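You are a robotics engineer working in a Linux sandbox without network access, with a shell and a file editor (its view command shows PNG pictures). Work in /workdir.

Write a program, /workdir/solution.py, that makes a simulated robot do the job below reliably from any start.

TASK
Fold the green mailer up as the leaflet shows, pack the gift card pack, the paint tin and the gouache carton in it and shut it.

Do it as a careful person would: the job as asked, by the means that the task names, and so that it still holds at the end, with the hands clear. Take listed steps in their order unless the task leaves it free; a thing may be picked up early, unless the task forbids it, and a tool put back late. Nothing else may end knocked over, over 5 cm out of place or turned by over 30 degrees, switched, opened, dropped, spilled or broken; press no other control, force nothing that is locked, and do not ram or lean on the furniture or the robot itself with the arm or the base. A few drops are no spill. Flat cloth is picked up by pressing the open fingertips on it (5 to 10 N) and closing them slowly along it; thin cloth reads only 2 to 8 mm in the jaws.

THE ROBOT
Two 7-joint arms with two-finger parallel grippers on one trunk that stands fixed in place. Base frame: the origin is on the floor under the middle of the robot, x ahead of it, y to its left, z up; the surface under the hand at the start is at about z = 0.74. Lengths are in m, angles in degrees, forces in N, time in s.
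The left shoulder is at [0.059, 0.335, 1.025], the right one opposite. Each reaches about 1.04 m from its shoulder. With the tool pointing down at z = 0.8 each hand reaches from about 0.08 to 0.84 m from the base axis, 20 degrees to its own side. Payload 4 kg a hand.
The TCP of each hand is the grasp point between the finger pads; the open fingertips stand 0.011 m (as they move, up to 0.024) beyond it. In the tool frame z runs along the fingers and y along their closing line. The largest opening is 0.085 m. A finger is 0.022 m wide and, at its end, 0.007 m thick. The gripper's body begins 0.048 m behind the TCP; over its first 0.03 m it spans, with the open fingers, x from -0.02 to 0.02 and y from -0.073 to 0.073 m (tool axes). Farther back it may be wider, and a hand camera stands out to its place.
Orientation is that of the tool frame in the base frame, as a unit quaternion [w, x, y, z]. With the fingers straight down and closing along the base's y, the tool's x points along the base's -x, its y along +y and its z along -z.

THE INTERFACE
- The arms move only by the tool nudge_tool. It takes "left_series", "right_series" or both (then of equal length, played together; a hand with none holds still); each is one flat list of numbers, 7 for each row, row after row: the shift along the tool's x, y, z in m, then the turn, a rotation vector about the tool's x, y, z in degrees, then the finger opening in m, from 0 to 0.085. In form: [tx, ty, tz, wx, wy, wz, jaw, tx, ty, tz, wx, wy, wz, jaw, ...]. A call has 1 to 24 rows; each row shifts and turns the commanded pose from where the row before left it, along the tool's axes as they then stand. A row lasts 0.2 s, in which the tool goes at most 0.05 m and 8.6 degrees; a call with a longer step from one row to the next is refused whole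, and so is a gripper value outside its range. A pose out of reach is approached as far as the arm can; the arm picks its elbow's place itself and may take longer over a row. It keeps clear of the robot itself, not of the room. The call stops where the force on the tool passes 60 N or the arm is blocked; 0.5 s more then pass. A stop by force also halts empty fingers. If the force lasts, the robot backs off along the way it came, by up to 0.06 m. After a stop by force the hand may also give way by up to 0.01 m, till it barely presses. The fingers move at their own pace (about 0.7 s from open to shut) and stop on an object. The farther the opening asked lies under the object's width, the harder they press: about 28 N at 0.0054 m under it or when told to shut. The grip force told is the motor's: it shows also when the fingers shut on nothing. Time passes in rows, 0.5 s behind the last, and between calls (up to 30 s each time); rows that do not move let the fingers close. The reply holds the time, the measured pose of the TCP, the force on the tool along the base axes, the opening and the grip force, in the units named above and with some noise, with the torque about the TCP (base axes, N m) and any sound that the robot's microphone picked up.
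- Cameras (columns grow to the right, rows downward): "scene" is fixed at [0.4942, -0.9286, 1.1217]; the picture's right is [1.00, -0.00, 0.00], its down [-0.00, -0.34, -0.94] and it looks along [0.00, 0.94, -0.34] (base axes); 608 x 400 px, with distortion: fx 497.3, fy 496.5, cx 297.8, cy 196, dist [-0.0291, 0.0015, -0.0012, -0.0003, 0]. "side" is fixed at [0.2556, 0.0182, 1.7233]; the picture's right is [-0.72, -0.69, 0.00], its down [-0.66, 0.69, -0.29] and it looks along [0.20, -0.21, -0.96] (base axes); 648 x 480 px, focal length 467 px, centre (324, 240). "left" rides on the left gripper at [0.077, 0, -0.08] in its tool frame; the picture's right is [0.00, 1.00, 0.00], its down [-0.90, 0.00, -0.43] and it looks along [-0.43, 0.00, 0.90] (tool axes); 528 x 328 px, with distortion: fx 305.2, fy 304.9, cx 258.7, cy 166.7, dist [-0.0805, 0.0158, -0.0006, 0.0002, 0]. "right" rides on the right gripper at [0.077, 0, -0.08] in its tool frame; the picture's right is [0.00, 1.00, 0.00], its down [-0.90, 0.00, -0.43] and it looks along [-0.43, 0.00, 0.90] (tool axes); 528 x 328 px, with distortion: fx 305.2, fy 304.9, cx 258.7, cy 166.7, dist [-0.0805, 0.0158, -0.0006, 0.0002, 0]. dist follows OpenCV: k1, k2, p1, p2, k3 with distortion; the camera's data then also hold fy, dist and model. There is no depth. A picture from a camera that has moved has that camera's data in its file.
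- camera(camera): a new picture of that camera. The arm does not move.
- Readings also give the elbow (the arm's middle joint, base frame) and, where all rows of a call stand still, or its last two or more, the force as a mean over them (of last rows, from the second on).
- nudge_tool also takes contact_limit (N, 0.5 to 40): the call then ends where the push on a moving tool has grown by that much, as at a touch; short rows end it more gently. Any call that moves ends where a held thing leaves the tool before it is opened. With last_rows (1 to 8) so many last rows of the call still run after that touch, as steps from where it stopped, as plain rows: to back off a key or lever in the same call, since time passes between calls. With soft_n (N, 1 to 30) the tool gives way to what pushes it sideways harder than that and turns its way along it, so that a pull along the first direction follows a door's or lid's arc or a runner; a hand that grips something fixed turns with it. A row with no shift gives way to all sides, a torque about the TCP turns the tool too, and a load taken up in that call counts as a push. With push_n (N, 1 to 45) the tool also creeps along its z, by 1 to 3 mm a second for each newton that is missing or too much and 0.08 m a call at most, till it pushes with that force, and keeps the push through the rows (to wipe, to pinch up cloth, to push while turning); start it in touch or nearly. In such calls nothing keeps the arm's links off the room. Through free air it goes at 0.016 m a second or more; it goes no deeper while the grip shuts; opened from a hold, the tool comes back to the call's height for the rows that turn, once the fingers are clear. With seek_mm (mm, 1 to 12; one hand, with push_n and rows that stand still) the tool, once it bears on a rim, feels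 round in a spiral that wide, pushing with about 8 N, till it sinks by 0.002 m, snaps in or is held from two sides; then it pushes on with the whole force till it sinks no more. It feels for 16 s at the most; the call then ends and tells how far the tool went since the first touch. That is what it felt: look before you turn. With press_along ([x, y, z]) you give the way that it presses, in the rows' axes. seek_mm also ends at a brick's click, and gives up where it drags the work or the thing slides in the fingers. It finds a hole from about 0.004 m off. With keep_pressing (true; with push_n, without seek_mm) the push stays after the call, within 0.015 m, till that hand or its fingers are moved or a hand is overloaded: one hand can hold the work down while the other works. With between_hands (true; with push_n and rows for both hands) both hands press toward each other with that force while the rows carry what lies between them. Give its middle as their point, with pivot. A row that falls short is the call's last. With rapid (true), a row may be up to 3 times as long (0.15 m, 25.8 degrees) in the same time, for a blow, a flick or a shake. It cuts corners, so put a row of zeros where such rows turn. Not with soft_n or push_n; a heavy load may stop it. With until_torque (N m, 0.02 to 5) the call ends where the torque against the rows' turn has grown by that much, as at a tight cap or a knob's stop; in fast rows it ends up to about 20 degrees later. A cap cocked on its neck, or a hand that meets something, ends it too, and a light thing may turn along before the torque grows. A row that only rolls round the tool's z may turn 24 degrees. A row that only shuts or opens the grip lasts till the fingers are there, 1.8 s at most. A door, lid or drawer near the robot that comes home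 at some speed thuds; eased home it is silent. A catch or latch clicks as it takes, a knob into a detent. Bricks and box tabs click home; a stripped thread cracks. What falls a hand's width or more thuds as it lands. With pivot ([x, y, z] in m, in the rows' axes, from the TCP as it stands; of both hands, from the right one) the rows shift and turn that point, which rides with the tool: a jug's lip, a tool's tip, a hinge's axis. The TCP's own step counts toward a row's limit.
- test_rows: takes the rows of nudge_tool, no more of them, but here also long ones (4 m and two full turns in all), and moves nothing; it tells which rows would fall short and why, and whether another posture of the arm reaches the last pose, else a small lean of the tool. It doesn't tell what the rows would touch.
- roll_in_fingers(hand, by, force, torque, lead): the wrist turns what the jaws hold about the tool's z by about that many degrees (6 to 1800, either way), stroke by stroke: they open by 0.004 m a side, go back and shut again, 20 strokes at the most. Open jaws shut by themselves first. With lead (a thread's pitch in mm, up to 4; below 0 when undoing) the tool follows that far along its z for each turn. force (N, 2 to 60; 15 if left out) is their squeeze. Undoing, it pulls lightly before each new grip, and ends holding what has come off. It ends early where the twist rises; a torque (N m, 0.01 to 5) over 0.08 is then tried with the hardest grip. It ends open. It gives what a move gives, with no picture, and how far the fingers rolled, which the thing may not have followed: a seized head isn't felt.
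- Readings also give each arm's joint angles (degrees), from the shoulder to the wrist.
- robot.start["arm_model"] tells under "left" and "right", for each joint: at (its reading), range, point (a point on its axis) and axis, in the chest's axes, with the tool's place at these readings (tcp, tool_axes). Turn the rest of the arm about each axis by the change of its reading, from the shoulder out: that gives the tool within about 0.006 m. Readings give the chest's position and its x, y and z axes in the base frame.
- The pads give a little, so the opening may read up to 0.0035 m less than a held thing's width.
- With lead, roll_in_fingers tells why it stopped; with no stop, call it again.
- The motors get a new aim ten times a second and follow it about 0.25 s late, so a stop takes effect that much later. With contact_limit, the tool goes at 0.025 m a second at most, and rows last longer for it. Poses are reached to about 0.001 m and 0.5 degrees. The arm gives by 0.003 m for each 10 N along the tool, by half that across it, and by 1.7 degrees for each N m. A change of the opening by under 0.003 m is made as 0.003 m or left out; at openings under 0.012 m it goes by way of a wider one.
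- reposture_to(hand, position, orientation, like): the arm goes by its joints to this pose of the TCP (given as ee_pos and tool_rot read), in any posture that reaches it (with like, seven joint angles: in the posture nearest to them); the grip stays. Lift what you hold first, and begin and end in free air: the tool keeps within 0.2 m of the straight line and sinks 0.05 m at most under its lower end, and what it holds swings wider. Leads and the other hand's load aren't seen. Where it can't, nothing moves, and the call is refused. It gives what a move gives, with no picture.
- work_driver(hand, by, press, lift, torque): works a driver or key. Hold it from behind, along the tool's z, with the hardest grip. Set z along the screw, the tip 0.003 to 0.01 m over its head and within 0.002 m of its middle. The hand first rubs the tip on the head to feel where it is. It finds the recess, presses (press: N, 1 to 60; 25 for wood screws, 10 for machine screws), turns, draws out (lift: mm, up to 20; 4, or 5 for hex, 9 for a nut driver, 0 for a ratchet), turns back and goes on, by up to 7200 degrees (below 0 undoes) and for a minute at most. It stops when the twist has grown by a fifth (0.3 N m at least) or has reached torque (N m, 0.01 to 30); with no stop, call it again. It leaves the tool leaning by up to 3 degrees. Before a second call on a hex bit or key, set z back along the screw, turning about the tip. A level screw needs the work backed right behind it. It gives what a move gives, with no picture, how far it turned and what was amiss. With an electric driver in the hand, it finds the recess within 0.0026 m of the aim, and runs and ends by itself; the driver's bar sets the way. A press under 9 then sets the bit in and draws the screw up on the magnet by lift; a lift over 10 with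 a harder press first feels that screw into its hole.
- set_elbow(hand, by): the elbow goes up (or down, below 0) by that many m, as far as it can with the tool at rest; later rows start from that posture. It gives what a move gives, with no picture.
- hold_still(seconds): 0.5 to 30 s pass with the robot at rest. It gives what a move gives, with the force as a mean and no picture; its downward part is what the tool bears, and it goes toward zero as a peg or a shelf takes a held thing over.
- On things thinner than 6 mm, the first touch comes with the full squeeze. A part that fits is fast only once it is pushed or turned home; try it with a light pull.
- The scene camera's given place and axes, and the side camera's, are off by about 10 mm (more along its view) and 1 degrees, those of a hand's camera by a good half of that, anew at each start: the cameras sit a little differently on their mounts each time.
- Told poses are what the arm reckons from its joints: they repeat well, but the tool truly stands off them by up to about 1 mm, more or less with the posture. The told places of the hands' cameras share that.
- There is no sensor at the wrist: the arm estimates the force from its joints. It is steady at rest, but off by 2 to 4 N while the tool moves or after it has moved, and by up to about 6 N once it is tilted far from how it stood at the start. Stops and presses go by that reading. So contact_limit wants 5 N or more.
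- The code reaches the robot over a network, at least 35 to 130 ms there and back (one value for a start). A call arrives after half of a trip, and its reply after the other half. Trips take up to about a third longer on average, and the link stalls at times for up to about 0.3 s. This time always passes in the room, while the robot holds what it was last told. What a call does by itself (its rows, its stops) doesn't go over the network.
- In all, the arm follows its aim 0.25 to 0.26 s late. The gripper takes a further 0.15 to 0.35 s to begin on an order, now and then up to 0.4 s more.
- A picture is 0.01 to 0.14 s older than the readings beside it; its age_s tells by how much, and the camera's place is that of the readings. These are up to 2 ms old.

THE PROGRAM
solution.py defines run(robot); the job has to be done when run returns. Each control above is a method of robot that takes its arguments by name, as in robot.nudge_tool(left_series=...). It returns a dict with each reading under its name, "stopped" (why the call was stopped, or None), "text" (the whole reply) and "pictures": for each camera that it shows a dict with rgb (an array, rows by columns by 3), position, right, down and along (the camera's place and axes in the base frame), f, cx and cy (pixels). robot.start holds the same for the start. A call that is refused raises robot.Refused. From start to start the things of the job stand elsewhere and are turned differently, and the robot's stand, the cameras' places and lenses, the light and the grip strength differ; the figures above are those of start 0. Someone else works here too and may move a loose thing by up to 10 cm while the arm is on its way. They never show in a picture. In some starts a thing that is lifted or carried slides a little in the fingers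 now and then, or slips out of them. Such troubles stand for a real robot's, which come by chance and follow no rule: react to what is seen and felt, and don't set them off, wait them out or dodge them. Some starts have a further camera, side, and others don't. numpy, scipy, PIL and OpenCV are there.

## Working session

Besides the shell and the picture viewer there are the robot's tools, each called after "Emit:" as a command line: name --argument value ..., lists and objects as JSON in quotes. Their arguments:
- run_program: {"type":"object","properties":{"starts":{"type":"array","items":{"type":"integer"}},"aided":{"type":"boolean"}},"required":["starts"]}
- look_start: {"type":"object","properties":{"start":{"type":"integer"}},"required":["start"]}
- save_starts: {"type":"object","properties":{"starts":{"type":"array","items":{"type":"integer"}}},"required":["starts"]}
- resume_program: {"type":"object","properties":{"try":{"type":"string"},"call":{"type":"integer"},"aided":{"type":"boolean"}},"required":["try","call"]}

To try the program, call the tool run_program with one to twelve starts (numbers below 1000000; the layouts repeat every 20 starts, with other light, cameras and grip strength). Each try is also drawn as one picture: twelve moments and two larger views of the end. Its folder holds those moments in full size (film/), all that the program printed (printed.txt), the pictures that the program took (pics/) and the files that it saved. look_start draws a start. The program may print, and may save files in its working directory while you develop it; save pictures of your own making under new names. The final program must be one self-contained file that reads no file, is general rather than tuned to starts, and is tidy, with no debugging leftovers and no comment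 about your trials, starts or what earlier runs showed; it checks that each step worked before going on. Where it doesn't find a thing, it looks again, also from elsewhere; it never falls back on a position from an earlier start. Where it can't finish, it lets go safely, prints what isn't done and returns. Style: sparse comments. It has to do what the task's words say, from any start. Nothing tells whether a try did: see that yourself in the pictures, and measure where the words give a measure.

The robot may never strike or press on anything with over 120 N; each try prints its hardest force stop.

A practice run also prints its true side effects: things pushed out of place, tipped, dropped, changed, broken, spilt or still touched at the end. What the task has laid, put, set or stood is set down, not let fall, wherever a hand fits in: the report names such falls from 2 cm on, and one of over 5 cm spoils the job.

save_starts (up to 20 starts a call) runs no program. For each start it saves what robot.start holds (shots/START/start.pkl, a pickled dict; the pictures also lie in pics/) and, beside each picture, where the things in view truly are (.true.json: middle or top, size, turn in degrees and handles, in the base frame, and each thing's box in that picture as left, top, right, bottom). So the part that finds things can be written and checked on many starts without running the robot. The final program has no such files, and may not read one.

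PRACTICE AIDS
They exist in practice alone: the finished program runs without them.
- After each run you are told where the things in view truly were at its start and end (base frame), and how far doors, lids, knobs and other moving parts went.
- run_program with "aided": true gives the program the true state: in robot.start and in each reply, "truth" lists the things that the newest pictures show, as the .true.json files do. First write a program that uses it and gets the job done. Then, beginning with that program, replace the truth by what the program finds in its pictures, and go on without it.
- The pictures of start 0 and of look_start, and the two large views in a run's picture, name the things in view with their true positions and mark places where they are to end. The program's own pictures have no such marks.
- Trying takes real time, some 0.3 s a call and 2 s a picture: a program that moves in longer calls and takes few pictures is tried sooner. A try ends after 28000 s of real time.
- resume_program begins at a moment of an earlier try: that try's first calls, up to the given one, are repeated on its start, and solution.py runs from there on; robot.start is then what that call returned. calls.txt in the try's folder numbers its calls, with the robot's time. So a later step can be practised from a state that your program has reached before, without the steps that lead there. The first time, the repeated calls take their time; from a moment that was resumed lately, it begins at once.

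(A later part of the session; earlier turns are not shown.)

Emit:
run_program --starts '[175,181,182,183,184,185,186,187,188,189,190,191]'

```text
start 175: the program ran to its end; ended at 576 s after 297 calls; force stops 0; side effects: none; picture: runs/103_start175/film.png
truly, at the start (base frame, m): green mailer middle [0.455, -0.055, 0.741], turned -56.0 degrees; gift card pack middle [0.478, 0.287, 0.752], turned -93.0 degrees; green mailer inside top [0.458, -0.052, 0.743], turned -56.0 degrees; paint tin middle [0.388, 0.288, 0.752], turned -88.0 degrees; gouache carton middle [0.561, 0.286, 0.753], turned -89.0 degrees; goods tray middle [0.473, 0.287, 0.745], turned -91.0 degrees; green mailer front wall middle [0.384, -0.102, 0.741], turned to 0.0 degrees (shut 90.0, open 0.0); green mailer back wall middle [0.525, -0.007, 0.741], turned to -0.0 degrees (shut 90.0, open 0.0); green mailer right outer wall middle [0.522, -0.154, 0.741], turned to -0.0 degrees (shut 90.0, open 0.0); green mailer right front ear middle [0.446, -0.192, 0.741], turned to -0.0 degrees (shut 90.0, open 0.0); green mailer right back ear middle [0.585, -0.098, 0.741], turned to 0.0 degrees (shut 90.0, open 0.0); green mailer left outer wall middle [0.387, 0.045, 0.741], turned to -0.0 degrees (shut 90.0, open 0.0); green mailer right wall top middle [0.541, -0.183, 0.741], turned to 0.0 degrees (shut 90.0, open 0.0); green mailer left front ear middle [0.324, -0.012, 0.741], turned to -0.0 degrees (shut 90.0, open 0.0); green mailer left back ear middle [0.463, 0.082, 0.741], turned to 0.0 degrees (shut 90.0, open 0.0); green mailer left wall top middle [0.368, 0.074, 0.741], turned to 0.0 degrees (shut 90.0, open 0.0)
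truly, at the end (base frame, m): green mailer middle [0.421, -0.212, 0.741], turned -90.0 degrees; gift card pack middle [0.421, -0.236, 0.751], turned -180.0 degrees; green mailer inside top [0.425, -0.212, 0.743], turned -90.0 degrees; paint tin middle [0.424, -0.244, 0.767], turned 180.0 degrees; gouache carton middle [0.422, -0.178, 0.752], turned -180.0 degrees; green mailer left wall top middle [0.421, -0.127, 0.804], turned to 92.2 degrees (shut 90.0, open 0.0); green mailer left outer wall middle [0.421, -0.124, 0.773], turned to 89.6 degrees (shut 90.0, open 0.0); green mailer left lid wing middle [0.422, -0.139, 0.779], turned to 98.4 degrees (shut 90.0, open 0.0); green mailer left inner wall middle [0.421, -0.131, 0.773], turned to 87.1 degrees (shut 90.0, open 0.0); green mailer left front ear middle [0.39, -0.127, 0.772], turned to 89.5 degrees (shut 90.0, open 0.0); green mailer left back ear middle [0.45, -0.127, 0.771], turned to 89.5 degrees (shut 90.0, open 0.0); green mailer right wall top middle [0.421, -0.298, 0.804], turned to 92.4 degrees (shut 90.0, open 0.0); green mailer right front ear middle [0.391, -0.298, 0.772], turned to 89.5 degrees (shut 90.0, open 0.0); green mailer right outer wall middle [0.421, -0.301, 0.773], turned to 89.6 degrees (shut 90.0, open 0.0); green mailer right lid wing middle [0.423, -0.286, 0.779], turned to 98.1 degrees (shut 90.0, open 0.0); green mailer right inner wall middle [0.421, -0.294, 0.773], turned to 86.9 degrees (shut 90.0, open 0.0)
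truly, parts that move: green mailer front wall turns from 90 (shut) to 0 (open) degrees: 0 at the start, 0 to 104.7 on the way, 89.4 at the end; green mailer back wall turns from 90 (shut) to 0 (open) degrees: -0 at the start, -0 to 162 on the way, 91 at the end; green mailer right outer wall turns from 90 (shut) to 0 (open) degrees: -0 at the start, -0 to 90.4 on the way, 89.6 at the end; green mailer right front ear turns from 90 (shut) to 0 (open) degrees: -0 at the start, -0 to 153.9 on the way, 89.5 at the end; green mailer right back ear turns from 90 (shut) to 0 (open) degrees: 0 at the start, -77 to 159.9 on the way, 89.5 at the end; green mailer left outer wall turns from 90 (shut) to 0 (open) degrees: -0 at the start, -0 to 90.4 on the way, 89.6 at the end; green mailer right wall top turns from 90 (shut) to 0 (open) degrees: 0 at the start, 0 to 99.2 on the way, 92.4 at the end; green mailer left front ear turns from 90 (shut) to 0 (open) degrees: -0 at the start, -0 to 157.6 on the way, 89.5 at the end
The mailer is folded, packed and shut.

start 181: the program ran to its end; ended at 597 s after 319 calls; force stops 0; side effects: none; picture: runs/103_start181/film.png
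truly, at the start (base frame, m): green mailer middle [0.475, -0.234, 0.741], turned -41.0 degrees; gift card pack middle [0.485, 0.167, 0.752], turned -80.0 degrees; green mailer inside top [0.477, -0.231, 0.743], turned -41.0 degrees; paint tin middle [0.397, 0.149, 0.752], turned -75.0 degrees; gouache carton middle [0.566, 0.184, 0.753], turned -76.0 degrees; goods tray middle [0.48, 0.166, 0.745], turned -78.0 degrees; green mailer back wall middle [0.531, -0.169, 0.741], turned to -0.0 degrees (shut 90.0, open 0.0); green mailer front wall middle [0.418, -0.298, 0.741], turned to 0.0 degrees (shut 90.0, open 0.0); green mailer right outer wall middle [0.565, -0.313, 0.741], turned to -0.0 degrees (shut 90.0, open 0.0); green mailer right back ear middle [0.612, -0.242, 0.741], turned to 0.0 degrees (shut 90.0, open 0.0); green mailer left back ear middle [0.449, -0.099, 0.741], turned to 0.0 degrees (shut 90.0, open 0.0); green mailer left outer wall middle [0.385, -0.154, 0.741], turned to -0.0 degrees (shut 90.0, open 0.0); green mailer lid middle [0.587, -0.106, 0.741], turned to -0.0 degrees (shut 90.0, open 0.0); green mailer right wall top middle [0.591, -0.336, 0.741], turned to 0.0 degrees (shut 90.0, open 0.0); green mailer right front ear middle [0.501, -0.369, 0.741], turned to -0.0 degrees (shut 90.0, open 0.0); green mailer left lid wing middle [0.512, -0.04, 0.741], turned to 0.0 degrees (shut 90.0, open 0.0)
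truly, at the end (base frame, m): green mailer middle [0.42, -0.212, 0.741], turned -89.0 degrees; gift card pack middle [0.423, -0.235, 0.751], turned -180.0 degrees; green mailer inside top [0.424, -0.212, 0.743], turned -89.0 degrees; paint tin middle [0.425, -0.242, 0.767], turned -180.0 degrees; gouache carton middle [0.421, -0.177, 0.752], turned -179.0 degrees; green mailer left wall top middle [0.419, -0.127, 0.804], turned to 91.8 degrees (shut 90.0, open 0.0); green mailer left outer wall middle [0.419, -0.123, 0.773], turned to 89.6 degrees (shut 90.0, open 0.0); green mailer left lid wing middle [0.42, -0.138, 0.779], turned to 97.4 degrees (shut 90.0, open 0.0); green mailer left inner wall middle [0.419, -0.131, 0.773], turned to 87.6 degrees (shut 90.0, open 0.0); green mailer left front ear middle [0.388, -0.127, 0.772], turned to 89.5 degrees (shut 90.0, open 0.0); green mailer left back ear middle [0.449, -0.126, 0.771], turned to 89.5 degrees (shut 90.0, open 0.0); green mailer right wall top middle [0.421, -0.297, 0.804], turned to 92.5 degrees (shut 90.0, open 0.0); green mailer right front ear middle [0.391, -0.297, 0.772], turned to 89.5 degrees (shut 90.0, open 0.0); green mailer right outer wall middle [0.421, -0.3, 0.773], turned to 89.6 degrees (shut 90.0, open 0.0); green mailer right lid wing middle [0.422, -0.286, 0.779], turned to 97.3 degrees (shut 90.0, open 0.0); green mailer right inner wall middle [0.421, -0.293, 0.773], turned to 86.9 degrees (shut 90.0, open 0.0)
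truly, parts that move: green mailer back wall turns from 90 (shut) to 0 (open) degrees: -0 at the start, -0 to 162.1 on the way, 91 at the end; green mailer front wall turns from 90 (shut) to 0 (open) degrees: 0 at the start, 0 to 104.5 on the way, 89.4 at the end; green mailer right outer wall turns from 90 (shut) to 0 (open) degrees: -0 at the start, -0 to 90.4 on the way, 89.6 at the end; green mailer right back ear turns from 90 (shut) to 0 (open) degrees: 0 at the start, -77 to 154.3 on the way, 89.5 at the end; green mailer left back ear turns from 90 (shut) to 0 (open) degrees: 0 at the start, -77 to 155.4 on the way, 89.5 at the end; green mailer left outer wall turns from 90 (shut) to 0 (open) degrees: -0 at the start, -0 to 90.4 on the way, 89.6 at the end; green mailer lid turns from 90 (shut) to 0 (open) degrees: -0 at the start, -59.5 to 91.5 on the way, 91.5 at the end; green mailer right wall top turns from 90 (shut) to 0 (open) degrees: 0 at the start, 0 to 99.4 on the way, 92.5 at the end
The mailer is folded, packed and shut.

start 182: the program ran to its end; ended at 558 s after 301 calls; force stops 0; side effects: none; picture: runs/103_start182/film.png
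truly, at the start (base frame, m): green mailer middle [0.355, -0.181, 0.741], turned -97.0 degrees; gift card pack middle [0.396, 0.165, 0.752], turned -93.0 degrees; green mailer inside top [0.359, -0.181, 0.743], turned -97.0 degrees; paint tin middle [0.306, 0.166, 0.752], turned -88.0 degrees; gouache carton middle [0.479, 0.163, 0.753], turned -89.0 degrees; green mailer lid middle [0.523, -0.203, 0.741], turned to -0.0 degrees (shut 90.0, open 0.0); green mailer back wall middle [0.44, -0.192, 0.741], turned to -0.0 degrees (shut 90.0, open 0.0); green mailer right lid wing middle [0.511, -0.302, 0.741], turned to 0.0 degrees (shut 90.0, open 0.0); green mailer tuck flap middle [0.603, -0.213, 0.741], turned to -0.0 degrees (shut 90.0, open 0.0); green mailer left lid wing middle [0.536, -0.103, 0.741], turned to 0.0 degrees (shut 90.0, open 0.0); green mailer right back ear middle [0.425, -0.299, 0.741], turned to 0.0 degrees (shut 90.0, open 0.0); green mailer left back ear middle [0.453, -0.084, 0.741], turned to 0.0 degrees (shut 90.0, open 0.0); goods tray middle [0.391, 0.165, 0.745], turned -91.0 degrees; green mailer right outer wall middle [0.34, -0.3, 0.741], turned to -0.0 degrees (shut 90.0, open 0.0); green mailer left outer wall middle [0.371, -0.062, 0.741], turned to -0.0 degrees (shut 90.0, open 0.0); green mailer right wall top middle [0.336, -0.334, 0.741], turned to 0.0 degrees (shut 90.0, open 0.0)
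truly, at the end (base frame, m): green mailer middle [0.422, -0.21, 0.741], turned -90.0 degrees; gift card pack middle [0.424, -0.23, 0.751], turned 180.0 degrees; green mailer inside top [0.426, -0.21, 0.743], turned -90.0 degrees; paint tin middle [0.423, -0.239, 0.767], turned -180.0 degrees; gouache carton middle [0.422, -0.173, 0.752], turned -180.0 degrees; green mailer left wall top middle [0.422, -0.125, 0.805], turned to 89.1 degrees (shut 90.0, open 0.0); green mailer left outer wall middle [0.422, -0.121, 0.773], turned to 89.6 degrees (shut 90.0, open 0.0); green mailer left inner wall middle [0.422, -0.128, 0.774], turned to 90.3 degrees (shut 90.0, open 0.0); green mailer left front ear middle [0.391, -0.125, 0.772], turned to 89.5 degrees (shut 90.0, open 0.0); green mailer left lid wing middle [0.423, -0.137, 0.779], turned to 99.3 degrees (shut 90.0, open 0.0); green mailer right wall top middle [0.422, -0.295, 0.805], turned to 88.5 degrees (shut 90.0, open 0.0); green mailer left back ear middle [0.451, -0.125, 0.771], turned to 89.5 degrees (shut 90.0, open 0.0); green mailer right front ear middle [0.391, -0.295, 0.772], turned to 89.5 degrees (shut 90.0, open 0.0); green mailer right outer wall middle [0.422, -0.298, 0.773], turned to 89.6 degrees (shut 90.0, open 0.0); green mailer right lid wing middle [0.423, -0.284, 0.779], turned to 97.6 degrees (shut 90.0, open 0.0); green mailer right inner wall middle [0.422, -0.291, 0.774], turned to 90.8 degrees (shut 90.0, open 0.0)
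truly, parts that move: green mailer lid turns from 90 (shut) to 0 (open) degrees: -0 at the start, -59.5 to 91.3 on the way, 91.3 at the end; green mailer back wall turns from 90 (shut) to 0 (open) degrees: -0 at the start, -0 to 161.8 on the way, 91.1 at the end; green mailer right lid wing turns from 90 (shut) to 0 (open) degrees: 0 at the start, 0 to 170.9 on the way, 97.6 at the end; green mailer tuck flap turns from 90 (shut) to 0 (open) degrees: -0 at the start, -1 to 113.4 on the way, 88.3 at the end; green mailer left lid wing turns from 90 (shut) to 0 (open) degrees: 0 at the start, 0 to 172 on the way, 99.3 at the end; green mailer right back ear turns from 90 (shut) to 0 (open) degrees: 0 at the start, -76.3 to 157.5 on the way, 89.5 at the end; green mailer left back ear turns from 90 (shut) to 0 (open) degrees: 0 at the start, -76.3 to 154.7 on the way, 89.5 at the end; green mailer right outer wall turns from 90 (shut) to 0 (open) degrees: -0 at the start, -0 to 90.4 on the way, 89.6 at the end
The mailer is folded, packed and shut.

start 183: the program ran to its end; ended at 561 s after 307 calls; force stops 0; side effects: none; picture: runs/103_start183/film.png
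truly, at the start (base frame, m): green mailer middle [0.411, -0.177, 0.741], turned -102.0 degrees; gift card pack middle [0.469, 0.169, 0.752], turned -89.0 degrees; green mailer inside top [0.415, -0.178, 0.743], turned -102.0 degrees; paint tin middle [0.379, 0.165, 0.752], turned -84.0 degrees; gouache carton middle [0.552, 0.173, 0.753], turned -85.0 degrees; goods tray middle [0.464, 0.169, 0.745], turned -87.0 degrees; green mailer right lid wing middle [0.555, -0.311, 0.741], turned to 0.0 degrees (shut 90.0, open 0.0); green mailer right back ear middle [0.47, -0.301, 0.741], turned to 0.0 degrees (shut 90.0, open 0.0); green mailer back wall middle [0.494, -0.195, 0.741], turned to -0.0 degrees (shut 90.0, open 0.0); green mailer lid middle [0.576, -0.213, 0.741], turned to -0.0 degrees (shut 90.0, open 0.0); green mailer left inner wall middle [0.45, 0.008, 0.741], turned to 0.0 degrees (shut 90.0, open 0.0); green mailer right outer wall middle [0.385, -0.295, 0.741], turned to -0.0 degrees (shut 90.0, open 0.0); green mailer tuck flap middle [0.655, -0.23, 0.741], turned to -0.0 degrees (shut 90.0, open 0.0); green mailer right wall top middle [0.378, -0.329, 0.741], turned to 0.0 degrees (shut 90.0, open 0.0); green mailer left wall top middle [0.443, -0.026, 0.741], turned to 0.0 degrees (shut 90.0, open 0.0); green mailer left lid wing middle [0.598, -0.115, 0.741], turned to 0.0 degrees (shut 90.0, open 0.0)
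truly, at the end (base frame, m): green mailer middle [0.421, -0.212, 0.741], turned -90.0 degrees; gift card pack middle [0.422, -0.235, 0.751], turned -178.0 degrees; green mailer inside top [0.425, -0.212, 0.743], turned -90.0 degrees; paint tin middle [0.425, -0.242, 0.767], turned 180.0 degrees; gouache carton middle [0.421, -0.176, 0.752], turned -180.0 degrees; green mailer left wall top middle [0.42, -0.127, 0.805], turned to 88.4 degrees (shut 90.0, open 0.0); green mailer left outer wall middle [0.42, -0.123, 0.773], turned to 89.6 degrees (shut 90.0, open 0.0); green mailer left inner wall middle [0.42, -0.13, 0.774], turned to 90.9 degrees (shut 90.0, open 0.0); green mailer left lid wing middle [0.421, -0.138, 0.779], turned to 97.4 degrees (shut 90.0, open 0.0); green mailer left front ear middle [0.389, -0.127, 0.772], turned to 89.5 degrees (shut 90.0, open 0.0); green mailer left back ear middle [0.449, -0.126, 0.771], turned to 89.5 degrees (shut 90.0, open 0.0); green mailer right wall top middle [0.421, -0.297, 0.804], turned to 92.5 degrees (shut 90.0, open 0.0); green mailer right front ear middle [0.391, -0.297, 0.772], turned to 89.5 degrees (shut 90.0, open 0.0); green mailer right outer wall middle [0.421, -0.3, 0.773], turned to 89.6 degrees (shut 90.0, open 0.0); green mailer right lid wing middle [0.422, -0.286, 0.779], turned to 97.7 degrees (shut 90.0, open 0.0); green mailer right inner wall middle [0.421, -0.293, 0.773], turned to 86.8 degrees (shut 90.0, open 0.0)
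truly, parts that move: green mailer right lid wing turns from 90 (shut) to 0 (open) degrees: 0 at the start, 0 to 171.1 on the way, 97.7 at the end; green mailer right back ear turns from 90 (shut) to 0 (open) degrees: 0 at the start, -76.6 to 155.8 on the way, 89.5 at the end; green mailer back wall turns from 90 (shut) to 0 (open) degrees: -0 at the start, -0 to 161.9 on the way, 91.1 at the end; green mailer lid turns from 90 (shut) to 0 (open) degrees: -0 at the start, -59.9 to 91.4 on the way, 91.4 at the end; green mailer left inner wall turns from 90 (shut) to 0 (open) degrees: 0 at the start, 0 to 109.8 on the way, 90.9 at the end; green mailer right outer wall turns from 90 (shut) to 0 (open) degrees: -0 at the start, -0 to 90.4 on the way, 89.6 at the end; green mailer tuck flap turns from 90 (shut) to 0 (open) degrees: -0 at the start, -0.6 to 111.4 on the way, 88.2 at the end; green mailer right wall top turns from 90 (shut) to 0 (open) degrees: 0 at the start, 0 to 99 on the way, 92.5 at the end
The mailer is folded, packed and shut.

start 184: the program ran to its end; ended at 557 s after 307 calls; force stops 0; side effects: none; picture: runs/103_start184/film.png
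truly, at the start (base frame, m): green mailer middle [0.453, -0.18, 0.741], turned -98.0 degrees; gift card pack middle [0.484, 0.228, 0.752], turned -92.0 degrees; green mailer inside top [0.457, -0.181, 0.743], turned -98.0 degrees; paint tin middle [0.394, 0.227, 0.752], turned -87.0 degrees; gouache carton middle [0.567, 0.228, 0.753], turned -88.0 degrees; goods tray middle [0.479, 0.228, 0.745], turned -90.0 degrees; green mailer front wall middle [0.369, -0.169, 0.741], turned to 0.0 degrees (shut 90.0, open 0.0); green mailer left outer wall middle [0.469, -0.061, 0.741], turned to -0.0 degrees (shut 90.0, open 0.0); green mailer left front ear middle [0.385, -0.061, 0.741], turned to -0.0 degrees (shut 90.0, open 0.0); green mailer back wall middle [0.538, -0.192, 0.741], turned to -0.0 degrees (shut 90.0, open 0.0); green mailer left wall top middle [0.474, -0.027, 0.741], turned to 0.0 degrees (shut 90.0, open 0.0); green mailer left back ear middle [0.551, -0.084, 0.741], turned to 0.0 degrees (shut 90.0, open 0.0); green mailer right outer wall middle [0.437, -0.299, 0.741], turned to -0.0 degrees (shut 90.0, open 0.0); green mailer right front ear middle [0.355, -0.277, 0.741], turned to -0.0 degrees (shut 90.0, open 0.0); green mailer left inner wall middle [0.479, 0.007, 0.741], turned to 0.0 degrees (shut 90.0, open 0.0); green mailer right back ear middle [0.521, -0.3, 0.741], turned to 0.0 degrees (shut 90.0, open 0.0)
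truly, at the end (base frame, m): green mailer middle [0.421, -0.212, 0.741], turned -90.0 degrees; gift card pack middle [0.42, -0.236, 0.751], turned 179.0 degrees; green mailer inside top [0.425, -0.212, 0.743], turned -90.0 degrees; paint tin middle [0.421, -0.245, 0.767], turned 179.0 degrees; gouache carton middle [0.423, -0.178, 0.752], turned 180.0 degrees; green mailer left wall top middle [0.421, -0.127, 0.805], turned to 88.8 degrees (shut 90.0, open 0.0); green mailer left outer wall middle [0.421, -0.123, 0.773], turned to 89.6 degrees (shut 90.0, open 0.0); green mailer left lid wing middle [0.422, -0.138, 0.779], turned to 97.5 degrees (shut 90.0, open 0.0); green mailer left inner wall middle [0.421, -0.131, 0.774], turned to 90.5 degrees (shut 90.0, open 0.0); green mailer left front ear middle [0.39, -0.127, 0.772], turned to 89.5 degrees (shut 90.0, open 0.0); green mailer right wall top middle [0.421, -0.297, 0.804], turned to 91.2 degrees (shut 90.0, open 0.0); green mailer left back ear middle [0.45, -0.127, 0.771], turned to 89.5 degrees (shut 90.0, open 0.0); green mailer right front ear middle [0.391, -0.297, 0.772], turned to 89.5 degrees (shut 90.0, open 0.0); green mailer right outer wall middle [0.421, -0.3, 0.773], turned to 89.6 degrees (shut 90.0, open 0.0); green mailer right lid wing middle [0.422, -0.286, 0.779], turned to 98.0 degrees (shut 90.0, open 0.0); green mailer right inner wall middle [0.421, -0.293, 0.773], turned to 88.1 degrees (shut 90.0, open 0.0)
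truly, parts that move: green mailer front wall turns from 90 (shut) to 0 (open) degrees: 0 at the start, 0 to 104.8 on the way, 89.2 at the end; green mailer left outer wall turns from 90 (shut) to 0 (open) degrees: -0 at the start, -0 to 90.4 on the way, 89.6 at the end; green mailer left front ear turns from 90 (shut) to 0 (open) degrees: -0 at the start, -0 to 153.3 on the way, 89.5 at the end; green mailer back wall turns from 90 (shut) to 0 (open) degrees: -0 at the start, -0 to 162.2 on the way, 91.2 at the end; green mailer left wall top turns from 90 (shut) to 0 (open) degrees: 0 at the start, 0 to 99.5 on the way, 88.8 at the end; green mailer left back ear turns from 90 (shut) to 0 (open) degrees: 0 at the start, -77.6 to 156.4 on the way, 89.5 at the end; green mailer right outer wall turns from 90 (shut) to 0 (open) degrees: -0 at the start, -0.6 to 90.4 on the way, 89.6 at the end; green mailer right front ear turns from 90 (shut) to 0 (open) degrees: -0 at the start, -0 to 157.2 on the way, 89.5 at the end
The mailer is folded, packed and shut.

start 185: the program ran to its end; ended at 584 s after 318 calls; force stops 0; side effects: none; picture: runs/103_start185/film.png
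truly, at the start (base frame, m): green mailer middle [0.522, -0.192, 0.741], turned -134.0 degrees; gift card pack middle [0.507, 0.229, 0.752], turned -81.0 degrees; green mailer inside top [0.525, -0.194, 0.743], turned -134.0 degrees; paint tin middle [0.418, 0.212, 0.752], turned -76.0 degrees; gouache carton middle [0.588, 0.245, 0.753], turned -77.0 degrees; green mailer front wall middle [0.461, -0.133, 0.741], turned to 0.0 degrees (shut 90.0, open 0.0); green mailer left outer wall middle [0.605, -0.105, 0.741], turned to -0.0 degrees (shut 90.0, open 0.0); goods tray middle [0.502, 0.228, 0.745], turned -79.0 degrees; green mailer back wall middle [0.585, -0.251, 0.741], turned to -0.0 degrees (shut 90.0, open 0.0); green mailer left front ear middle [0.536, -0.055, 0.741], turned to -0.0 degrees (shut 90.0, open 0.0); green mailer left wall top middle [0.629, -0.079, 0.741], turned to 0.0 degrees (shut 90.0, open 0.0); green mailer right outer wall middle [0.44, -0.278, 0.741], turned to -0.0 degrees (shut 90.0, open 0.0); green mailer left back ear middle [0.658, -0.171, 0.741], turned to 0.0 degrees (shut 90.0, open 0.0); green mailer right front ear middle [0.387, -0.212, 0.741], turned to -0.0 degrees (shut 90.0, open 0.0); green mailer right back ear middle [0.508, -0.328, 0.741], turned to 0.0 degrees (shut 90.0, open 0.0); green mailer left inner wall middle [0.653, -0.054, 0.741], turned to 0.0 degrees (shut 90.0, open 0.0)
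truly, at the end (base frame, m): green mailer middle [0.42, -0.211, 0.741], turned -90.0 degrees; gift card pack middle [0.423, -0.234, 0.751], turned 180.0 degrees; green mailer inside top [0.424, -0.211, 0.743], turned -90.0 degrees; paint tin middle [0.424, -0.244, 0.767], turned 179.0 degrees; gouache carton middle [0.424, -0.176, 0.752], turned -180.0 degrees; green mailer left wall top middle [0.42, -0.126, 0.804], turned to 91.5 degrees (shut 90.0, open 0.0); green mailer left outer wall middle [0.42, -0.123, 0.773], turned to 89.6 degrees (shut 90.0, open 0.0); green mailer left lid wing middle [0.421, -0.137, 0.779], turned to 96.4 degrees (shut 90.0, open 0.0); green mailer left inner wall middle [0.42, -0.13, 0.773], turned to 87.9 degrees (shut 90.0, open 0.0); green mailer left front ear middle [0.39, -0.126, 0.772], turned to 89.5 degrees (shut 90.0, open 0.0); green mailer left back ear middle [0.45, -0.126, 0.771], turned to 89.5 degrees (shut 90.0, open 0.0); green mailer right wall top middle [0.419, -0.296, 0.805], turned to 90.3 degrees (shut 90.0, open 0.0); green mailer right front ear middle [0.389, -0.296, 0.772], turned to 89.5 degrees (shut 90.0, open 0.0); green mailer right outer wall middle [0.419, -0.3, 0.773], turned to 89.6 degrees (shut 90.0, open 0.0); green mailer right lid wing middle [0.421, -0.285, 0.779], turned to 97.2 degrees (shut 90.0, open 0.0); green mailer right inner wall middle [0.419, -0.292, 0.774], turned to 89.1 degrees (shut 90.0, open 0.0)
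truly, parts that move: green mailer front wall turns from 90 (shut) to 0 (open) degrees: 0 at the start, 0 to 104.8 on the way, 89.2 at the end; green mailer left outer wall turns from 90 (shut) to 0 (open) degrees: -0 at the start, -0 to 90.4 on the way, 89.6 at the end; green mailer back wall turns from 90 (shut) to 0 (open) degrees: -0 at the start, -0 to 162 on the way, 91.1 at the end; green mailer left front ear turns from 90 (shut) to 0 (open) degrees: -0 at the start, -0 to 159.2 on the way, 89.5 at the end; green mailer left wall top turns from 90 (shut) to 0 (open) degrees: 0 at the start, 0 to 99.5 on the way, 91.5 at the end; green mailer right outer wall turns from 90 (shut) to 0 (open) degrees: -0 at the start, -0 to 90.4 on the way, 89.6 at the end; green mailer left back ear turns from 90 (shut) to 0 (open) degrees: 0 at the start, -77 to 152.7 on the way, 89.5 at the end; green mailer right front ear turns from 90 (shut) to 0 (open) degrees: -0 at the start, -0 to 157.6 on the way, 89.5 at the end
The mailer is folded, packed and shut.

start 186: the program ran to its end; ended at 562 s after 303 calls; force stops 0; side effects: none; picture: runs/103_start186/film.png
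truly, at the start (base frame, m): green mailer middle [0.446, -0.133, 0.741], turned -118.0 degrees; gift card pack middle [0.448, 0.2, 0.752], turned -111.0 degrees; green mailer inside top [0.45, -0.135, 0.743], turned -118.0 degrees; paint tin middle [0.363, 0.23, 0.752], turned -106.0 degrees; gouache carton middle [0.526, 0.172, 0.753], turned -107.0 degrees; green mailer back wall middle [0.522, -0.174, 0.741], turned to -0.0 degrees (shut 90.0, open 0.0); green mailer lid middle [0.595, -0.214, 0.741], turned to -0.0 degrees (shut 90.0, open 0.0); green mailer left back ear middle [0.572, -0.077, 0.741], turned to 0.0 degrees (shut 90.0, open 0.0); goods tray middle [0.443, 0.201, 0.745], turned -109.0 degrees; green mailer right back ear middle [0.469, -0.269, 0.741], turned to 0.0 degrees (shut 90.0, open 0.0); green mailer left lid wing middle [0.643, -0.125, 0.741], turned to 0.0 degrees (shut 90.0, open 0.0); green mailer left outer wall middle [0.503, -0.028, 0.741], turned to -0.0 degrees (shut 90.0, open 0.0); green mailer right lid wing middle [0.548, -0.302, 0.741], turned to 0.0 degrees (shut 90.0, open 0.0); green mailer right outer wall middle [0.389, -0.239, 0.741], turned to -0.0 degrees (shut 90.0, open 0.0); green mailer front wall middle [0.371, -0.093, 0.741], turned to 0.0 degrees (shut 90.0, open 0.0); green mailer left wall top middle [0.52, 0.003, 0.741], turned to 0.0 degrees (shut 90.0, open 0.0)
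truly, at the end (base frame, m): green mailer middle [0.421, -0.213, 0.741], turned -90.0 degrees; gift card pack middle [0.422, -0.237, 0.751], turned 180.0 degrees; green mailer inside top [0.425, -0.213, 0.743], turned -90.0 degrees; paint tin middle [0.425, -0.246, 0.767], turned 179.0 degrees; gouache carton middle [0.425, -0.178, 0.752], turned -180.0 degrees; green mailer left wall top middle [0.421, -0.128, 0.805], turned to 89.1 degrees (shut 90.0, open 0.0); green mailer left outer wall middle [0.421, -0.125, 0.773], turned to 89.6 degrees (shut 90.0, open 0.0); green mailer left inner wall middle [0.421, -0.132, 0.774], turned to 90.2 degrees (shut 90.0, open 0.0); green mailer left front ear middle [0.391, -0.128, 0.772], turned to 89.5 degrees (shut 90.0, open 0.0); green mailer left lid wing middle [0.422, -0.14, 0.779], turned to 98.9 degrees (shut 90.0, open 0.0); green mailer right wall top middle [0.421, -0.298, 0.805], turned to 89.5 degrees (shut 90.0, open 0.0); green mailer left back ear middle [0.451, -0.128, 0.771], turned to 89.5 degrees (shut 90.0, open 0.0); green mailer right front ear middle [0.39, -0.298, 0.772], turned to 89.5 degrees (shut 90.0, open 0.0); green mailer right outer wall middle [0.421, -0.302, 0.773], turned to 89.6 degrees (shut 90.0, open 0.0); green mailer right lid wing middle [0.422, -0.287, 0.779], turned to 98.2 degrees (shut 90.0, open 0.0); green mailer right inner wall middle [0.421, -0.295, 0.774], turned to 89.9 degrees (shut 90.0, open 0.0)
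truly, parts that move: green mailer back wall turns from 90 (shut) to 0 (open) degrees: -0 at the start, -0 to 162.1 on the way, 91.1 at the end; green mailer lid turns from 90 (shut) to 0 (open) degrees: -0 at the start, -59.6 to 91.4 on the way, 91.4 at the end; green mailer left back ear turns from 90 (shut) to 0 (open) degrees: 0 at the start, -77 to 156.4 on the way, 89.5 at the end; green mailer right back ear turns from 90 (shut) to 0 (open) degrees: 0 at the start, -77 to 149.2 on the way, 89.5 at the end; green mailer left lid wing turns from 90 (shut) to 0 (open) degrees: 0 at the start, 0 to 172 on the way, 98.9 at the end; green mailer left outer wall turns from 90 (shut) to 0 (open) degrees: -0 at the start, -0 to 90.4 on the way, 89.6 at the end; green mailer right lid wing turns from 90 (shut) to 0 (open) degrees: 0 at the start, 0 to 172 on the way, 98.2 at the end; green mailer right outer wall turns from 90 (shut) to 0 (open) degrees: -0 at the start, -0 to 90.4 on the way, 89.6 at the end
The mailer is folded, packed and shut.

start 187: the program ran to its end; ended at 564 s after 296 calls; force stops 0; side effects: none; picture: runs/103_start187/film.png
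truly, at the start (base frame, m): green mailer middle [0.366, -0.242, 0.741], turned -91.0 degrees; gift card pack middle [0.443, 0.134, 0.752], turned -83.0 degrees; green mailer inside top [0.37, -0.242, 0.743], turned -91.0 degrees; paint tin middle [0.354, 0.119, 0.752], turned -78.0 degrees; gouache carton middle [0.525, 0.147, 0.753], turned -79.0 degrees; goods tray middle [0.438, 0.133, 0.745], turned -81.0 degrees; green mailer right back ear middle [0.448, -0.352, 0.741], turned to 0.0 degrees (shut 90.0, open 0.0); green mailer back wall middle [0.451, -0.243, 0.741], turned to -0.0 degrees (shut 90.0, open 0.0); green mailer right lid wing middle [0.534, -0.344, 0.741], turned to 0.0 degrees (shut 90.0, open 0.0); green mailer lid middle [0.535, -0.244, 0.741], turned to -0.0 degrees (shut 90.0, open 0.0); green mailer right outer wall middle [0.364, -0.362, 0.741], turned to -0.0 degrees (shut 90.0, open 0.0); green mailer right wall top middle [0.364, -0.397, 0.741], turned to 0.0 degrees (shut 90.0, open 0.0); green mailer right inner wall middle [0.363, -0.431, 0.741], turned to 0.0 degrees (shut 90.0, open 0.0); green mailer left back ear middle [0.451, -0.134, 0.741], turned to 0.0 degrees (shut 90.0, open 0.0); green mailer tuck flap middle [0.615, -0.245, 0.741], turned to -0.0 degrees (shut 90.0, open 0.0); green mailer left lid wing middle [0.537, -0.144, 0.741], turned to 0.0 degrees (shut 90.0, open 0.0)
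truly, at the end (base frame, m): green mailer middle [0.42, -0.211, 0.741], turned -90.0 degrees; gift card pack middle [0.42, -0.235, 0.751], turned 180.0 degrees; green mailer inside top [0.424, -0.211, 0.743], turned -90.0 degrees; paint tin middle [0.422, -0.244, 0.767], turned 179.0 degrees; gouache carton middle [0.424, -0.177, 0.752], turned -180.0 degrees; green mailer left wall top middle [0.42, -0.126, 0.804], turned to 91.8 degrees (shut 90.0, open 0.0); green mailer left outer wall middle [0.42, -0.123, 0.773], turned to 89.6 degrees (shut 90.0, open 0.0); green mailer left lid wing middle [0.421, -0.137, 0.779], turned to 98.1 degrees (shut 90.0, open 0.0); green mailer left inner wall middle [0.42, -0.13, 0.773], turned to 87.5 degrees (shut 90.0, open 0.0); green mailer left front ear middle [0.389, -0.126, 0.772], turned to 89.5 degrees (shut 90.0, open 0.0); green mailer left back ear middle [0.449, -0.126, 0.771], turned to 89.5 degrees (shut 90.0, open 0.0); green mailer right wall top middle [0.42, -0.296, 0.804], turned to 91.6 degrees (shut 90.0, open 0.0); green mailer right front ear middle [0.389, -0.296, 0.772], turned to 89.5 degrees (shut 90.0, open 0.0); green mailer right outer wall middle [0.42, -0.3, 0.773], turned to 89.6 degrees (shut 90.0, open 0.0); green mailer right lid wing middle [0.421, -0.285, 0.779], turned to 97.3 degrees (shut 90.0, open 0.0); green mailer right inner wall middle [0.42, -0.292, 0.773], turned to 87.7 degrees (shut 90.0, open 0.0)
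truly, parts that move: green mailer right back ear turns from 90 (shut) to 0 (open) degrees: 0 at the start, -77.3 to 154.4 on the way, 89.5 at the end; green mailer back wall turns from 90 (shut) to 0 (open) degrees: -0 at the start, -0 to 162.2 on the way, 91.1 at the end; green mailer right lid wing turns from 90 (shut) to 0 (open) degrees: 0 at the start, 0 to 172 on the way, 97.3 at the end; green mailer lid turns from 90 (shut) to 0 (open) degrees: -0 at the start, -59.5 to 91.4 on the way, 91.4 at the end; green mailer right outer wall turns from 90 (shut) to 0 (open) degrees: -0 at the start, -0 to 90.4 on the way, 89.6 at the end; green mailer right wall top turns from 90 (shut) to 0 (open) degrees: 0 at the start, 0 to 99.4 on the way, 91.6 at the end; green mailer right inner wall turns from 90 (shut) to 0 (open) degrees: 0 at the start, 0 to 110.1 on the way, 87.7 at the end; green mailer left back ear turns from 90 (shut) to 0 (open) degrees: 0 at the start, -77.3 to 155.8 on the way, 89.5 at the end
The mailer is folded, packed and shut.

start 188: the program ran to its end; ended at 560 s after 295 calls; force stops 0; side effects: none; picture: runs/103_start188/film.png
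truly, at the start (base frame, m): green mailer middle [0.476, -0.147, 0.741], turned -61.0 degrees; gift card pack middle [0.527, 0.204, 0.752], turned -111.0 degrees; green mailer inside top [0.48, -0.145, 0.743], turned -61.0 degrees; paint tin middle [0.442, 0.233, 0.752], turned -106.0 degrees; gouache carton middle [0.606, 0.177, 0.753], turned -107.0 degrees; goods tray middle [0.523, 0.205, 0.745], turned -109.0 degrees; green mailer back wall middle [0.551, -0.106, 0.741], turned to -0.0 degrees (shut 90.0, open 0.0); green mailer right back ear middle [0.603, -0.201, 0.741], turned to 0.0 degrees (shut 90.0, open 0.0); green mailer right outer wall middle [0.535, -0.252, 0.741], turned to -0.0 degrees (shut 90.0, open 0.0); green mailer front wall middle [0.402, -0.189, 0.741], turned to 0.0 degrees (shut 90.0, open 0.0); green mailer lid middle [0.625, -0.065, 0.741], turned to -0.0 degrees (shut 90.0, open 0.0); green mailer right wall top middle [0.552, -0.283, 0.741], turned to 0.0 degrees (shut 90.0, open 0.0); green mailer left back ear middle [0.497, -0.011, 0.741], turned to 0.0 degrees (shut 90.0, open 0.0); green mailer right front ear middle [0.456, -0.283, 0.741], turned to -0.0 degrees (shut 90.0, open 0.0); green mailer left outer wall middle [0.418, -0.042, 0.741], turned to -0.0 degrees (shut 90.0, open 0.0); green mailer right lid wing middle [0.673, -0.152, 0.741], turned to 0.0 degrees (shut 90.0, open 0.0)
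truly, at the end (base frame, m): green mailer middle [0.42, -0.212, 0.741], turned -90.0 degrees; gift card pack middle [0.42, -0.235, 0.751], turned 180.0 degrees; green mailer inside top [0.424, -0.212, 0.743], turned -90.0 degrees; paint tin middle [0.423, -0.245, 0.767], turned 180.0 degrees; gouache carton middle [0.422, -0.178, 0.752], turned 180.0 degrees; green mailer left wall top middle [0.42, -0.127, 0.804], turned to 91.8 degrees (shut 90.0, open 0.0); green mailer left outer wall middle [0.42, -0.123, 0.773], turned to 89.6 degrees (shut 90.0, open 0.0); green mailer left lid wing middle [0.421, -0.138, 0.779], turned to 97.4 degrees (shut 90.0, open 0.0); green mailer left inner wall middle [0.42, -0.131, 0.773], turned to 87.5 degrees (shut 90.0, open 0.0); green mailer left front ear middle [0.39, -0.127, 0.772], turned to 89.5 degrees (shut 90.0, open 0.0); green mailer left back ear middle [0.45, -0.127, 0.771], turned to 89.5 degrees (shut 90.0, open 0.0); green mailer right wall top middle [0.42, -0.297, 0.804], turned to 91.8 degrees (shut 90.0, open 0.0); green mailer right front ear middle [0.39, -0.297, 0.772], turned to 89.5 degrees (shut 90.0, open 0.0); green mailer right outer wall middle [0.42, -0.301, 0.773], turned to 89.6 degrees (shut 90.0, open 0.0); green mailer right lid wing middle [0.421, -0.286, 0.779], turned to 97.1 degrees (shut 90.0, open 0.0); green mailer right inner wall middle [0.42, -0.293, 0.773], turned to 87.5 degrees (shut 90.0, open 0.0)
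truly, parts that move: green mailer back wall turns from 90 (shut) to 0 (open) degrees: -0 at the start, -0 to 161.9 on the way, 91 at the end; green mailer right back ear turns from 90 (shut) to 0 (open) degrees: 0 at the start, -76.4 to 154.5 on the way, 89.5 at the end; green mailer right outer wall turns from 90 (shut) to 0 (open) degrees: -0 at the start, -0.2 to 90.4 on the way, 89.6 at the end; green mailer front wall turns from 90 (shut) to 0 (open) degrees: 0 at the start, 0 to 104.2 on the way, 89.3 at the end; green mailer lid turns from 90 (shut) to 0 (open) degrees: -0 at the start, -59.6 to 91.5 on the way, 91.4 at the end; green mailer right wall top turns from 90 (shut) to 0 (open) degrees: 0 at the start, 0 to 98.6 on the way, 91.8 at the end; green mailer left back ear turns from 90 (shut) to 0 (open) degrees: 0 at the start, -76.4 to 154.9 on the way, 89.5 at the end; green mailer right front ear turns from 90 (shut) to 0 (open) degrees: -0 at the start, -0 to 156 on the way, 89.5 at the end
The mailer is folded, packed and shut.

start 189: the program ran to its end; ended at 598 s after 323 calls; force stops 0; side effects: none; picture: runs/103_start189/film.png
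truly, at the start (base frame, m): green mailer middle [0.4, -0.213, 0.741], turned -118.0 degrees; gift card pack middle [0.437, 0.161, 0.752], turned -78.0 degrees; green mailer inside top [0.404, -0.215, 0.743], turned -118.0 degrees; paint tin middle [0.35, 0.14, 0.752], turned -73.0 degrees; gouache carton middle [0.518, 0.181, 0.753], turned -74.0 degrees; green mailer back wall middle [0.476, -0.254, 0.741], turned to -0.0 degrees (shut 90.0, open 0.0); green mailer left back ear middle [0.526, -0.157, 0.741], turned to 0.0 degrees (shut 90.0, open 0.0); green mailer lid middle [0.55, -0.293, 0.741], turned to -0.0 degrees (shut 90.0, open 0.0); green mailer left lid wing middle [0.597, -0.205, 0.741], turned to 0.0 degrees (shut 90.0, open 0.0); goods tray middle [0.433, 0.16, 0.745], turned -76.0 degrees; green mailer left outer wall middle [0.457, -0.108, 0.741], turned to -0.0 degrees (shut 90.0, open 0.0); green mailer right back ear middle [0.424, -0.349, 0.741], turned to 0.0 degrees (shut 90.0, open 0.0); green mailer right lid wing middle [0.503, -0.382, 0.741], turned to 0.0 degrees (shut 90.0, open 0.0); green mailer left wall top middle [0.473, -0.077, 0.741], turned to 0.0 degrees (shut 90.0, open 0.0); green mailer tuck flap middle [0.621, -0.331, 0.741], turned to -0.0 degrees (shut 90.0, open 0.0); green mailer right outer wall middle [0.344, -0.319, 0.741], turned to -0.0 degrees (shut 90.0, open 0.0)
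truly, at the end (base frame, m): green mailer middle [0.42, -0.214, 0.741], turned -90.0 degrees; gift card pack middle [0.419, -0.237, 0.751], turned 180.0 degrees; green mailer inside top [0.424, -0.214, 0.743], turned -90.0 degrees; paint tin middle [0.421, -0.243, 0.767], turned -180.0 degrees; gouache carton middle [0.421, -0.181, 0.752], turned 180.0 degrees; green mailer left wall top middle [0.42, -0.129, 0.804], turned to 91.9 degrees (shut 90.0, open 0.0); green mailer left outer wall middle [0.42, -0.126, 0.773], turned to 89.6 degrees (shut 90.0, open 0.0); green mailer left lid wing middle [0.421, -0.14, 0.779], turned to 97.2 degrees (shut 90.0, open 0.0); green mailer left inner wall middle [0.42, -0.133, 0.773], turned to 87.5 degrees (shut 90.0, open 0.0); green mailer left front ear middle [0.389, -0.129, 0.772], turned to 89.5 degrees (shut 90.0, open 0.0); green mailer left back ear middle [0.449, -0.129, 0.771], turned to 89.5 degrees (shut 90.0, open 0.0); green mailer right wall top middle [0.42, -0.3, 0.805], turned to 90.4 degrees (shut 90.0, open 0.0); green mailer right front ear middle [0.39, -0.299, 0.772], turned to 89.5 degrees (shut 90.0, open 0.0); green mailer right outer wall middle [0.42, -0.303, 0.773], turned to 89.6 degrees (shut 90.0, open 0.0); green mailer right lid wing middle [0.421, -0.288, 0.779], turned to 98.7 degrees (shut 90.0, open 0.0); green mailer right inner wall middle [0.42, -0.296, 0.773], turned to 89.0 degrees (shut 90.0, open 0.0)
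truly, parts that move: green mailer back wall turns from 90 (shut) to 0 (open) degrees: -0 at the start, -0 to 162.2 on the way, 91 at the end; green mailer left back ear turns from 90 (shut) to 0 (open) degrees: 0 at the start, -77.3 to 154.4 on the way, 89.5 at the end; green mailer lid turns from 90 (shut) to 0 (open) degrees: -0 at the start, -59.4 to 91.5 on the way, 91.5 at the end; green mailer left lid wing turns from 90 (shut) to 0 (open) degrees: 0 at the start, 0 to 170 on the way, 97.2 at the end; green mailer left outer wall turns from 90 (shut) to 0 (open) degrees: -0 at the start, -0 to 90.4 on the way, 89.6 at the end; green mailer right back ear turns from 90 (shut) to 0 (open) degrees: 0 at the start, -77.3 to 152.3 on the way, 89.5 at the end; green mailer right lid wing turns from 90 (shut) to 0 (open) degrees: 0 at the start, 0 to 172 on the way, 98.7 at the end; green mailer left wall top turns from 90 (shut) to 0 (open) degrees: 0 at the start, 0 to 99.5 on the way, 91.9 at the end
The mailer is folded, packed and shut.

start 190: the program ran to its end; ended at 566 s after 314 calls; force stops 0; side effects: none; picture: runs/103_start190/film.png
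truly, at the start (base frame, m): green mailer middle [0.468, -0.167, 0.741], turned -112.0 degrees; gift card pack middle [0.447, 0.142, 0.752], turned -85.0 degrees; green mailer inside top [0.472, -0.168, 0.743], turned -112.0 degrees; paint tin middle [0.358, 0.131, 0.752], turned -80.0 degrees; gouache carton middle [0.529, 0.153, 0.753], turned -81.0 degrees; goods tray middle [0.442, 0.142, 0.745], turned -83.0 degrees; green mailer right back ear middle [0.505, -0.299, 0.741], turned to 0.0 degrees (shut 90.0, open 0.0); green mailer back wall middle [0.547, -0.199, 0.741], turned to -0.0 degrees (shut 90.0, open 0.0); green mailer right lid wing middle [0.588, -0.323, 0.741], turned to 0.0 degrees (shut 90.0, open 0.0); green mailer right outer wall middle [0.423, -0.278, 0.741], turned to -0.0 degrees (shut 90.0, open 0.0); green mailer right wall top middle [0.41, -0.311, 0.741], turned to 0.0 degrees (shut 90.0, open 0.0); green mailer lid middle [0.625, -0.23, 0.741], turned to -0.0 degrees (shut 90.0, open 0.0); green mailer right inner wall middle [0.397, -0.342, 0.741], turned to 0.0 degrees (shut 90.0, open 0.0); green mailer left inner wall middle [0.538, 0.009, 0.741], turned to 0.0 degrees (shut 90.0, open 0.0); green mailer right front ear middle [0.349, -0.236, 0.741], turned to -0.0 degrees (shut 90.0, open 0.0); green mailer tuck flap middle [0.7, -0.26, 0.741], turned to -0.0 degrees (shut 90.0, open 0.0)
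truly, at the end (base frame, m): green mailer middle [0.42, -0.212, 0.741], turned -90.0 degrees; gift card pack middle [0.423, -0.235, 0.751], turned 180.0 degrees; green mailer inside top [0.424, -0.212, 0.743], turned -90.0 degrees; paint tin middle [0.423, -0.242, 0.767], turned 180.0 degrees; gouache carton middle [0.423, -0.177, 0.752], turned 180.0 degrees; green mailer left wall top middle [0.419, -0.127, 0.804], turned to 91.7 degrees (shut 90.0, open 0.0); green mailer left outer wall middle [0.419, -0.123, 0.773], turned to 89.6 degrees (shut 90.0, open 0.0); green mailer left lid wing middle [0.421, -0.137, 0.779], turned to 96.4 degrees (shut 90.0, open 0.0); green mailer left inner wall middle [0.419, -0.13, 0.773], turned to 87.7 degrees (shut 90.0, open 0.0); green mailer left front ear middle [0.389, -0.127, 0.772], turned to 89.5 degrees (shut 90.0, open 0.0); green mailer left back ear middle [0.449, -0.127, 0.771], turned to 89.5 degrees (shut 90.0, open 0.0); green mailer right wall top middle [0.42, -0.297, 0.804], turned to 92.3 degrees (shut 90.0, open 0.0); green mailer right front ear middle [0.39, -0.297, 0.772], turned to 89.5 degrees (shut 90.0, open 0.0); green mailer right outer wall middle [0.42, -0.3, 0.773], turned to 89.6 degrees (shut 90.0, open 0.0); green mailer right lid wing middle [0.421, -0.287, 0.779], turned to 95.7 degrees (shut 90.0, open 0.0); green mailer right inner wall middle [0.42, -0.293, 0.773], turned to 87.1 degrees (shut 90.0, open 0.0)
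truly, parts that move: green mailer right back ear turns from 90 (shut) to 0 (open) degrees: 0 at the start, -76.8 to 156.3 on the way, 89.5 at the end; green mailer back wall turns from 90 (shut) to 0 (open) degrees: -0 at the start, -0 to 162 on the way, 91 at the end; green mailer right lid wing turns from 90 (shut) to 0 (open) degrees: 0 at the start, 0 to 168.5 on the way, 95.7 at the end; green mailer right outer wall turns from 90 (shut) to 0 (open) degrees: -0 at the start, -0 to 90.4 on the way, 89.6 at the end; green mailer right wall top turns from 90 (shut) to 0 (open) degrees: 0 at the start, 0 to 99.2 on the way, 92.3 at the end; green mailer lid turns from 90 (shut) to 0 (open) degrees: -0 at the start, -59.7 to 91.5 on the way, 91.4 at the end; green mailer right inner wall turns from 90 (shut) to 0 (open) degrees: 0 at the start, 0 to 110.2 on the way, 87.1 at the end; green mailer left inner wall turns from 90 (shut) to 0 (open) degrees: 0 at the start, 0 to 110.1 on the way, 87.7 at the end
The mailer is folded, packed and shut.

start 191: the program ran to its end; ended at 578 s after 307 calls; force stops 0; side effects: none; picture: runs/103_start191/film.png
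truly, at the start (base frame, m): green mailer middle [0.379, -0.17, 0.741], turned -45.0 degrees; gift card pack middle [0.42, 0.194, 0.752], turned -101.0 degrees; green mailer inside top [0.382, -0.168, 0.743], turned -45.0 degrees; paint tin middle [0.331, 0.208, 0.752], turned -96.0 degrees; gouache carton middle [0.502, 0.182, 0.753], turned -97.0 degrees; goods tray middle [0.415, 0.195, 0.745], turned -99.0 degrees; green mailer back wall middle [0.44, -0.11, 0.741], turned to -0.0 degrees (shut 90.0, open 0.0); green mailer right back ear middle [0.516, -0.187, 0.741], turned to 0.0 degrees (shut 90.0, open 0.0); green mailer left lid wing middle [0.428, 0.021, 0.741], turned to 0.0 degrees (shut 90.0, open 0.0); green mailer right outer wall middle [0.465, -0.255, 0.741], turned to -0.0 degrees (shut 90.0, open 0.0); green mailer tuck flap middle [0.555, 0.007, 0.741], turned to -0.0 degrees (shut 90.0, open 0.0); green mailer lid middle [0.499, -0.05, 0.741], turned to -0.0 degrees (shut 90.0, open 0.0); green mailer front wall middle [0.319, -0.231, 0.741], turned to 0.0 degrees (shut 90.0, open 0.0); green mailer right wall top middle [0.489, -0.28, 0.741], turned to 0.0 degrees (shut 90.0, open 0.0); green mailer left back ear middle [0.361, -0.034, 0.741], turned to 0.0 degrees (shut 90.0, open 0.0); green mailer right lid wing middle [0.57, -0.121, 0.741], turned to 0.0 degrees (shut 90.0, open 0.0)
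truly, at the end (base frame, m): green mailer middle [0.419, -0.211, 0.741], turned -90.0 degrees; gift card pack middle [0.423, -0.233, 0.751], turned 180.0 degrees; green mailer inside top [0.423, -0.211, 0.743], turned -90.0 degrees; paint tin middle [0.42, -0.242, 0.767], turned 180.0 degrees; gouache carton middle [0.42, -0.176, 0.752], turned 180.0 degrees; green mailer left wall top middle [0.419, -0.126, 0.804], turned to 91.7 degrees (shut 90.0, open 0.0); green mailer left outer wall middle [0.419, -0.122, 0.773], turned to 89.6 degrees (shut 90.0, open 0.0); green mailer left lid wing middle [0.42, -0.137, 0.779], turned to 99.1 degrees (shut 90.0, open 0.0); green mailer left inner wall middle [0.419, -0.129, 0.773], turned to 87.6 degrees (shut 90.0, open 0.0); green mailer left front ear middle [0.389, -0.126, 0.772], turned to 89.5 degrees (shut 90.0, open 0.0); green mailer right wall top middle [0.42, -0.296, 0.804], turned to 92.0 degrees (shut 90.0, open 0.0); green mailer left back ear middle [0.449, -0.126, 0.771], turned to 89.5 degrees (shut 90.0, open 0.0); green mailer right front ear middle [0.389, -0.296, 0.772], turned to 89.5 degrees (shut 90.0, open 0.0); green mailer right outer wall middle [0.42, -0.299, 0.773], turned to 89.6 degrees (shut 90.0, open 0.0); green mailer right lid wing middle [0.421, -0.285, 0.779], turned to 97.2 degrees (shut 90.0, open 0.0); green mailer right inner wall middle [0.42, -0.292, 0.773], turned to 87.3 degrees (shut 90.0, open 0.0)
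truly, parts that move: green mailer back wall turns from 90 (shut) to 0 (open) degrees: -0 at the start, -0 to 161.9 on the way, 91 at the end; green mailer right back ear turns from 90 (shut) to 0 (open) degrees: 0 at the start, -76.6 to 152.7 on the way, 89.5 at the end; green mailer left lid wing turns from 90 (shut) to 0 (open) degrees: 0 at the start, 0 to 172 on the way, 99.1 at the end; green mailer right outer wall turns from 90 (shut) to 0 (open) degrees: -0 at the start, -0 to 90.4 on the way, 89.6 at the end; green mailer tuck flap turns from 90 (shut) to 0 (open) degrees: -0 at the start, -0.5 to 115.2 on the way, 88.1 at the end; green mailer lid turns from 90 (shut) to 0 (open) degrees: -0 at the start, -59.4 to 91.5 on the way, 91.5 at the end; green mailer front wall turns from 90 (shut) to 0 (open) degrees: 0 at the start, 0 to 104.9 on the way, 89.4 at the end; green mailer right wall top turns from 90 (shut) to 0 (open) degrees: 0 at the start, 0 to 99.1 on the way, 92 at the end
The mailer is folded, packed and shut.
```

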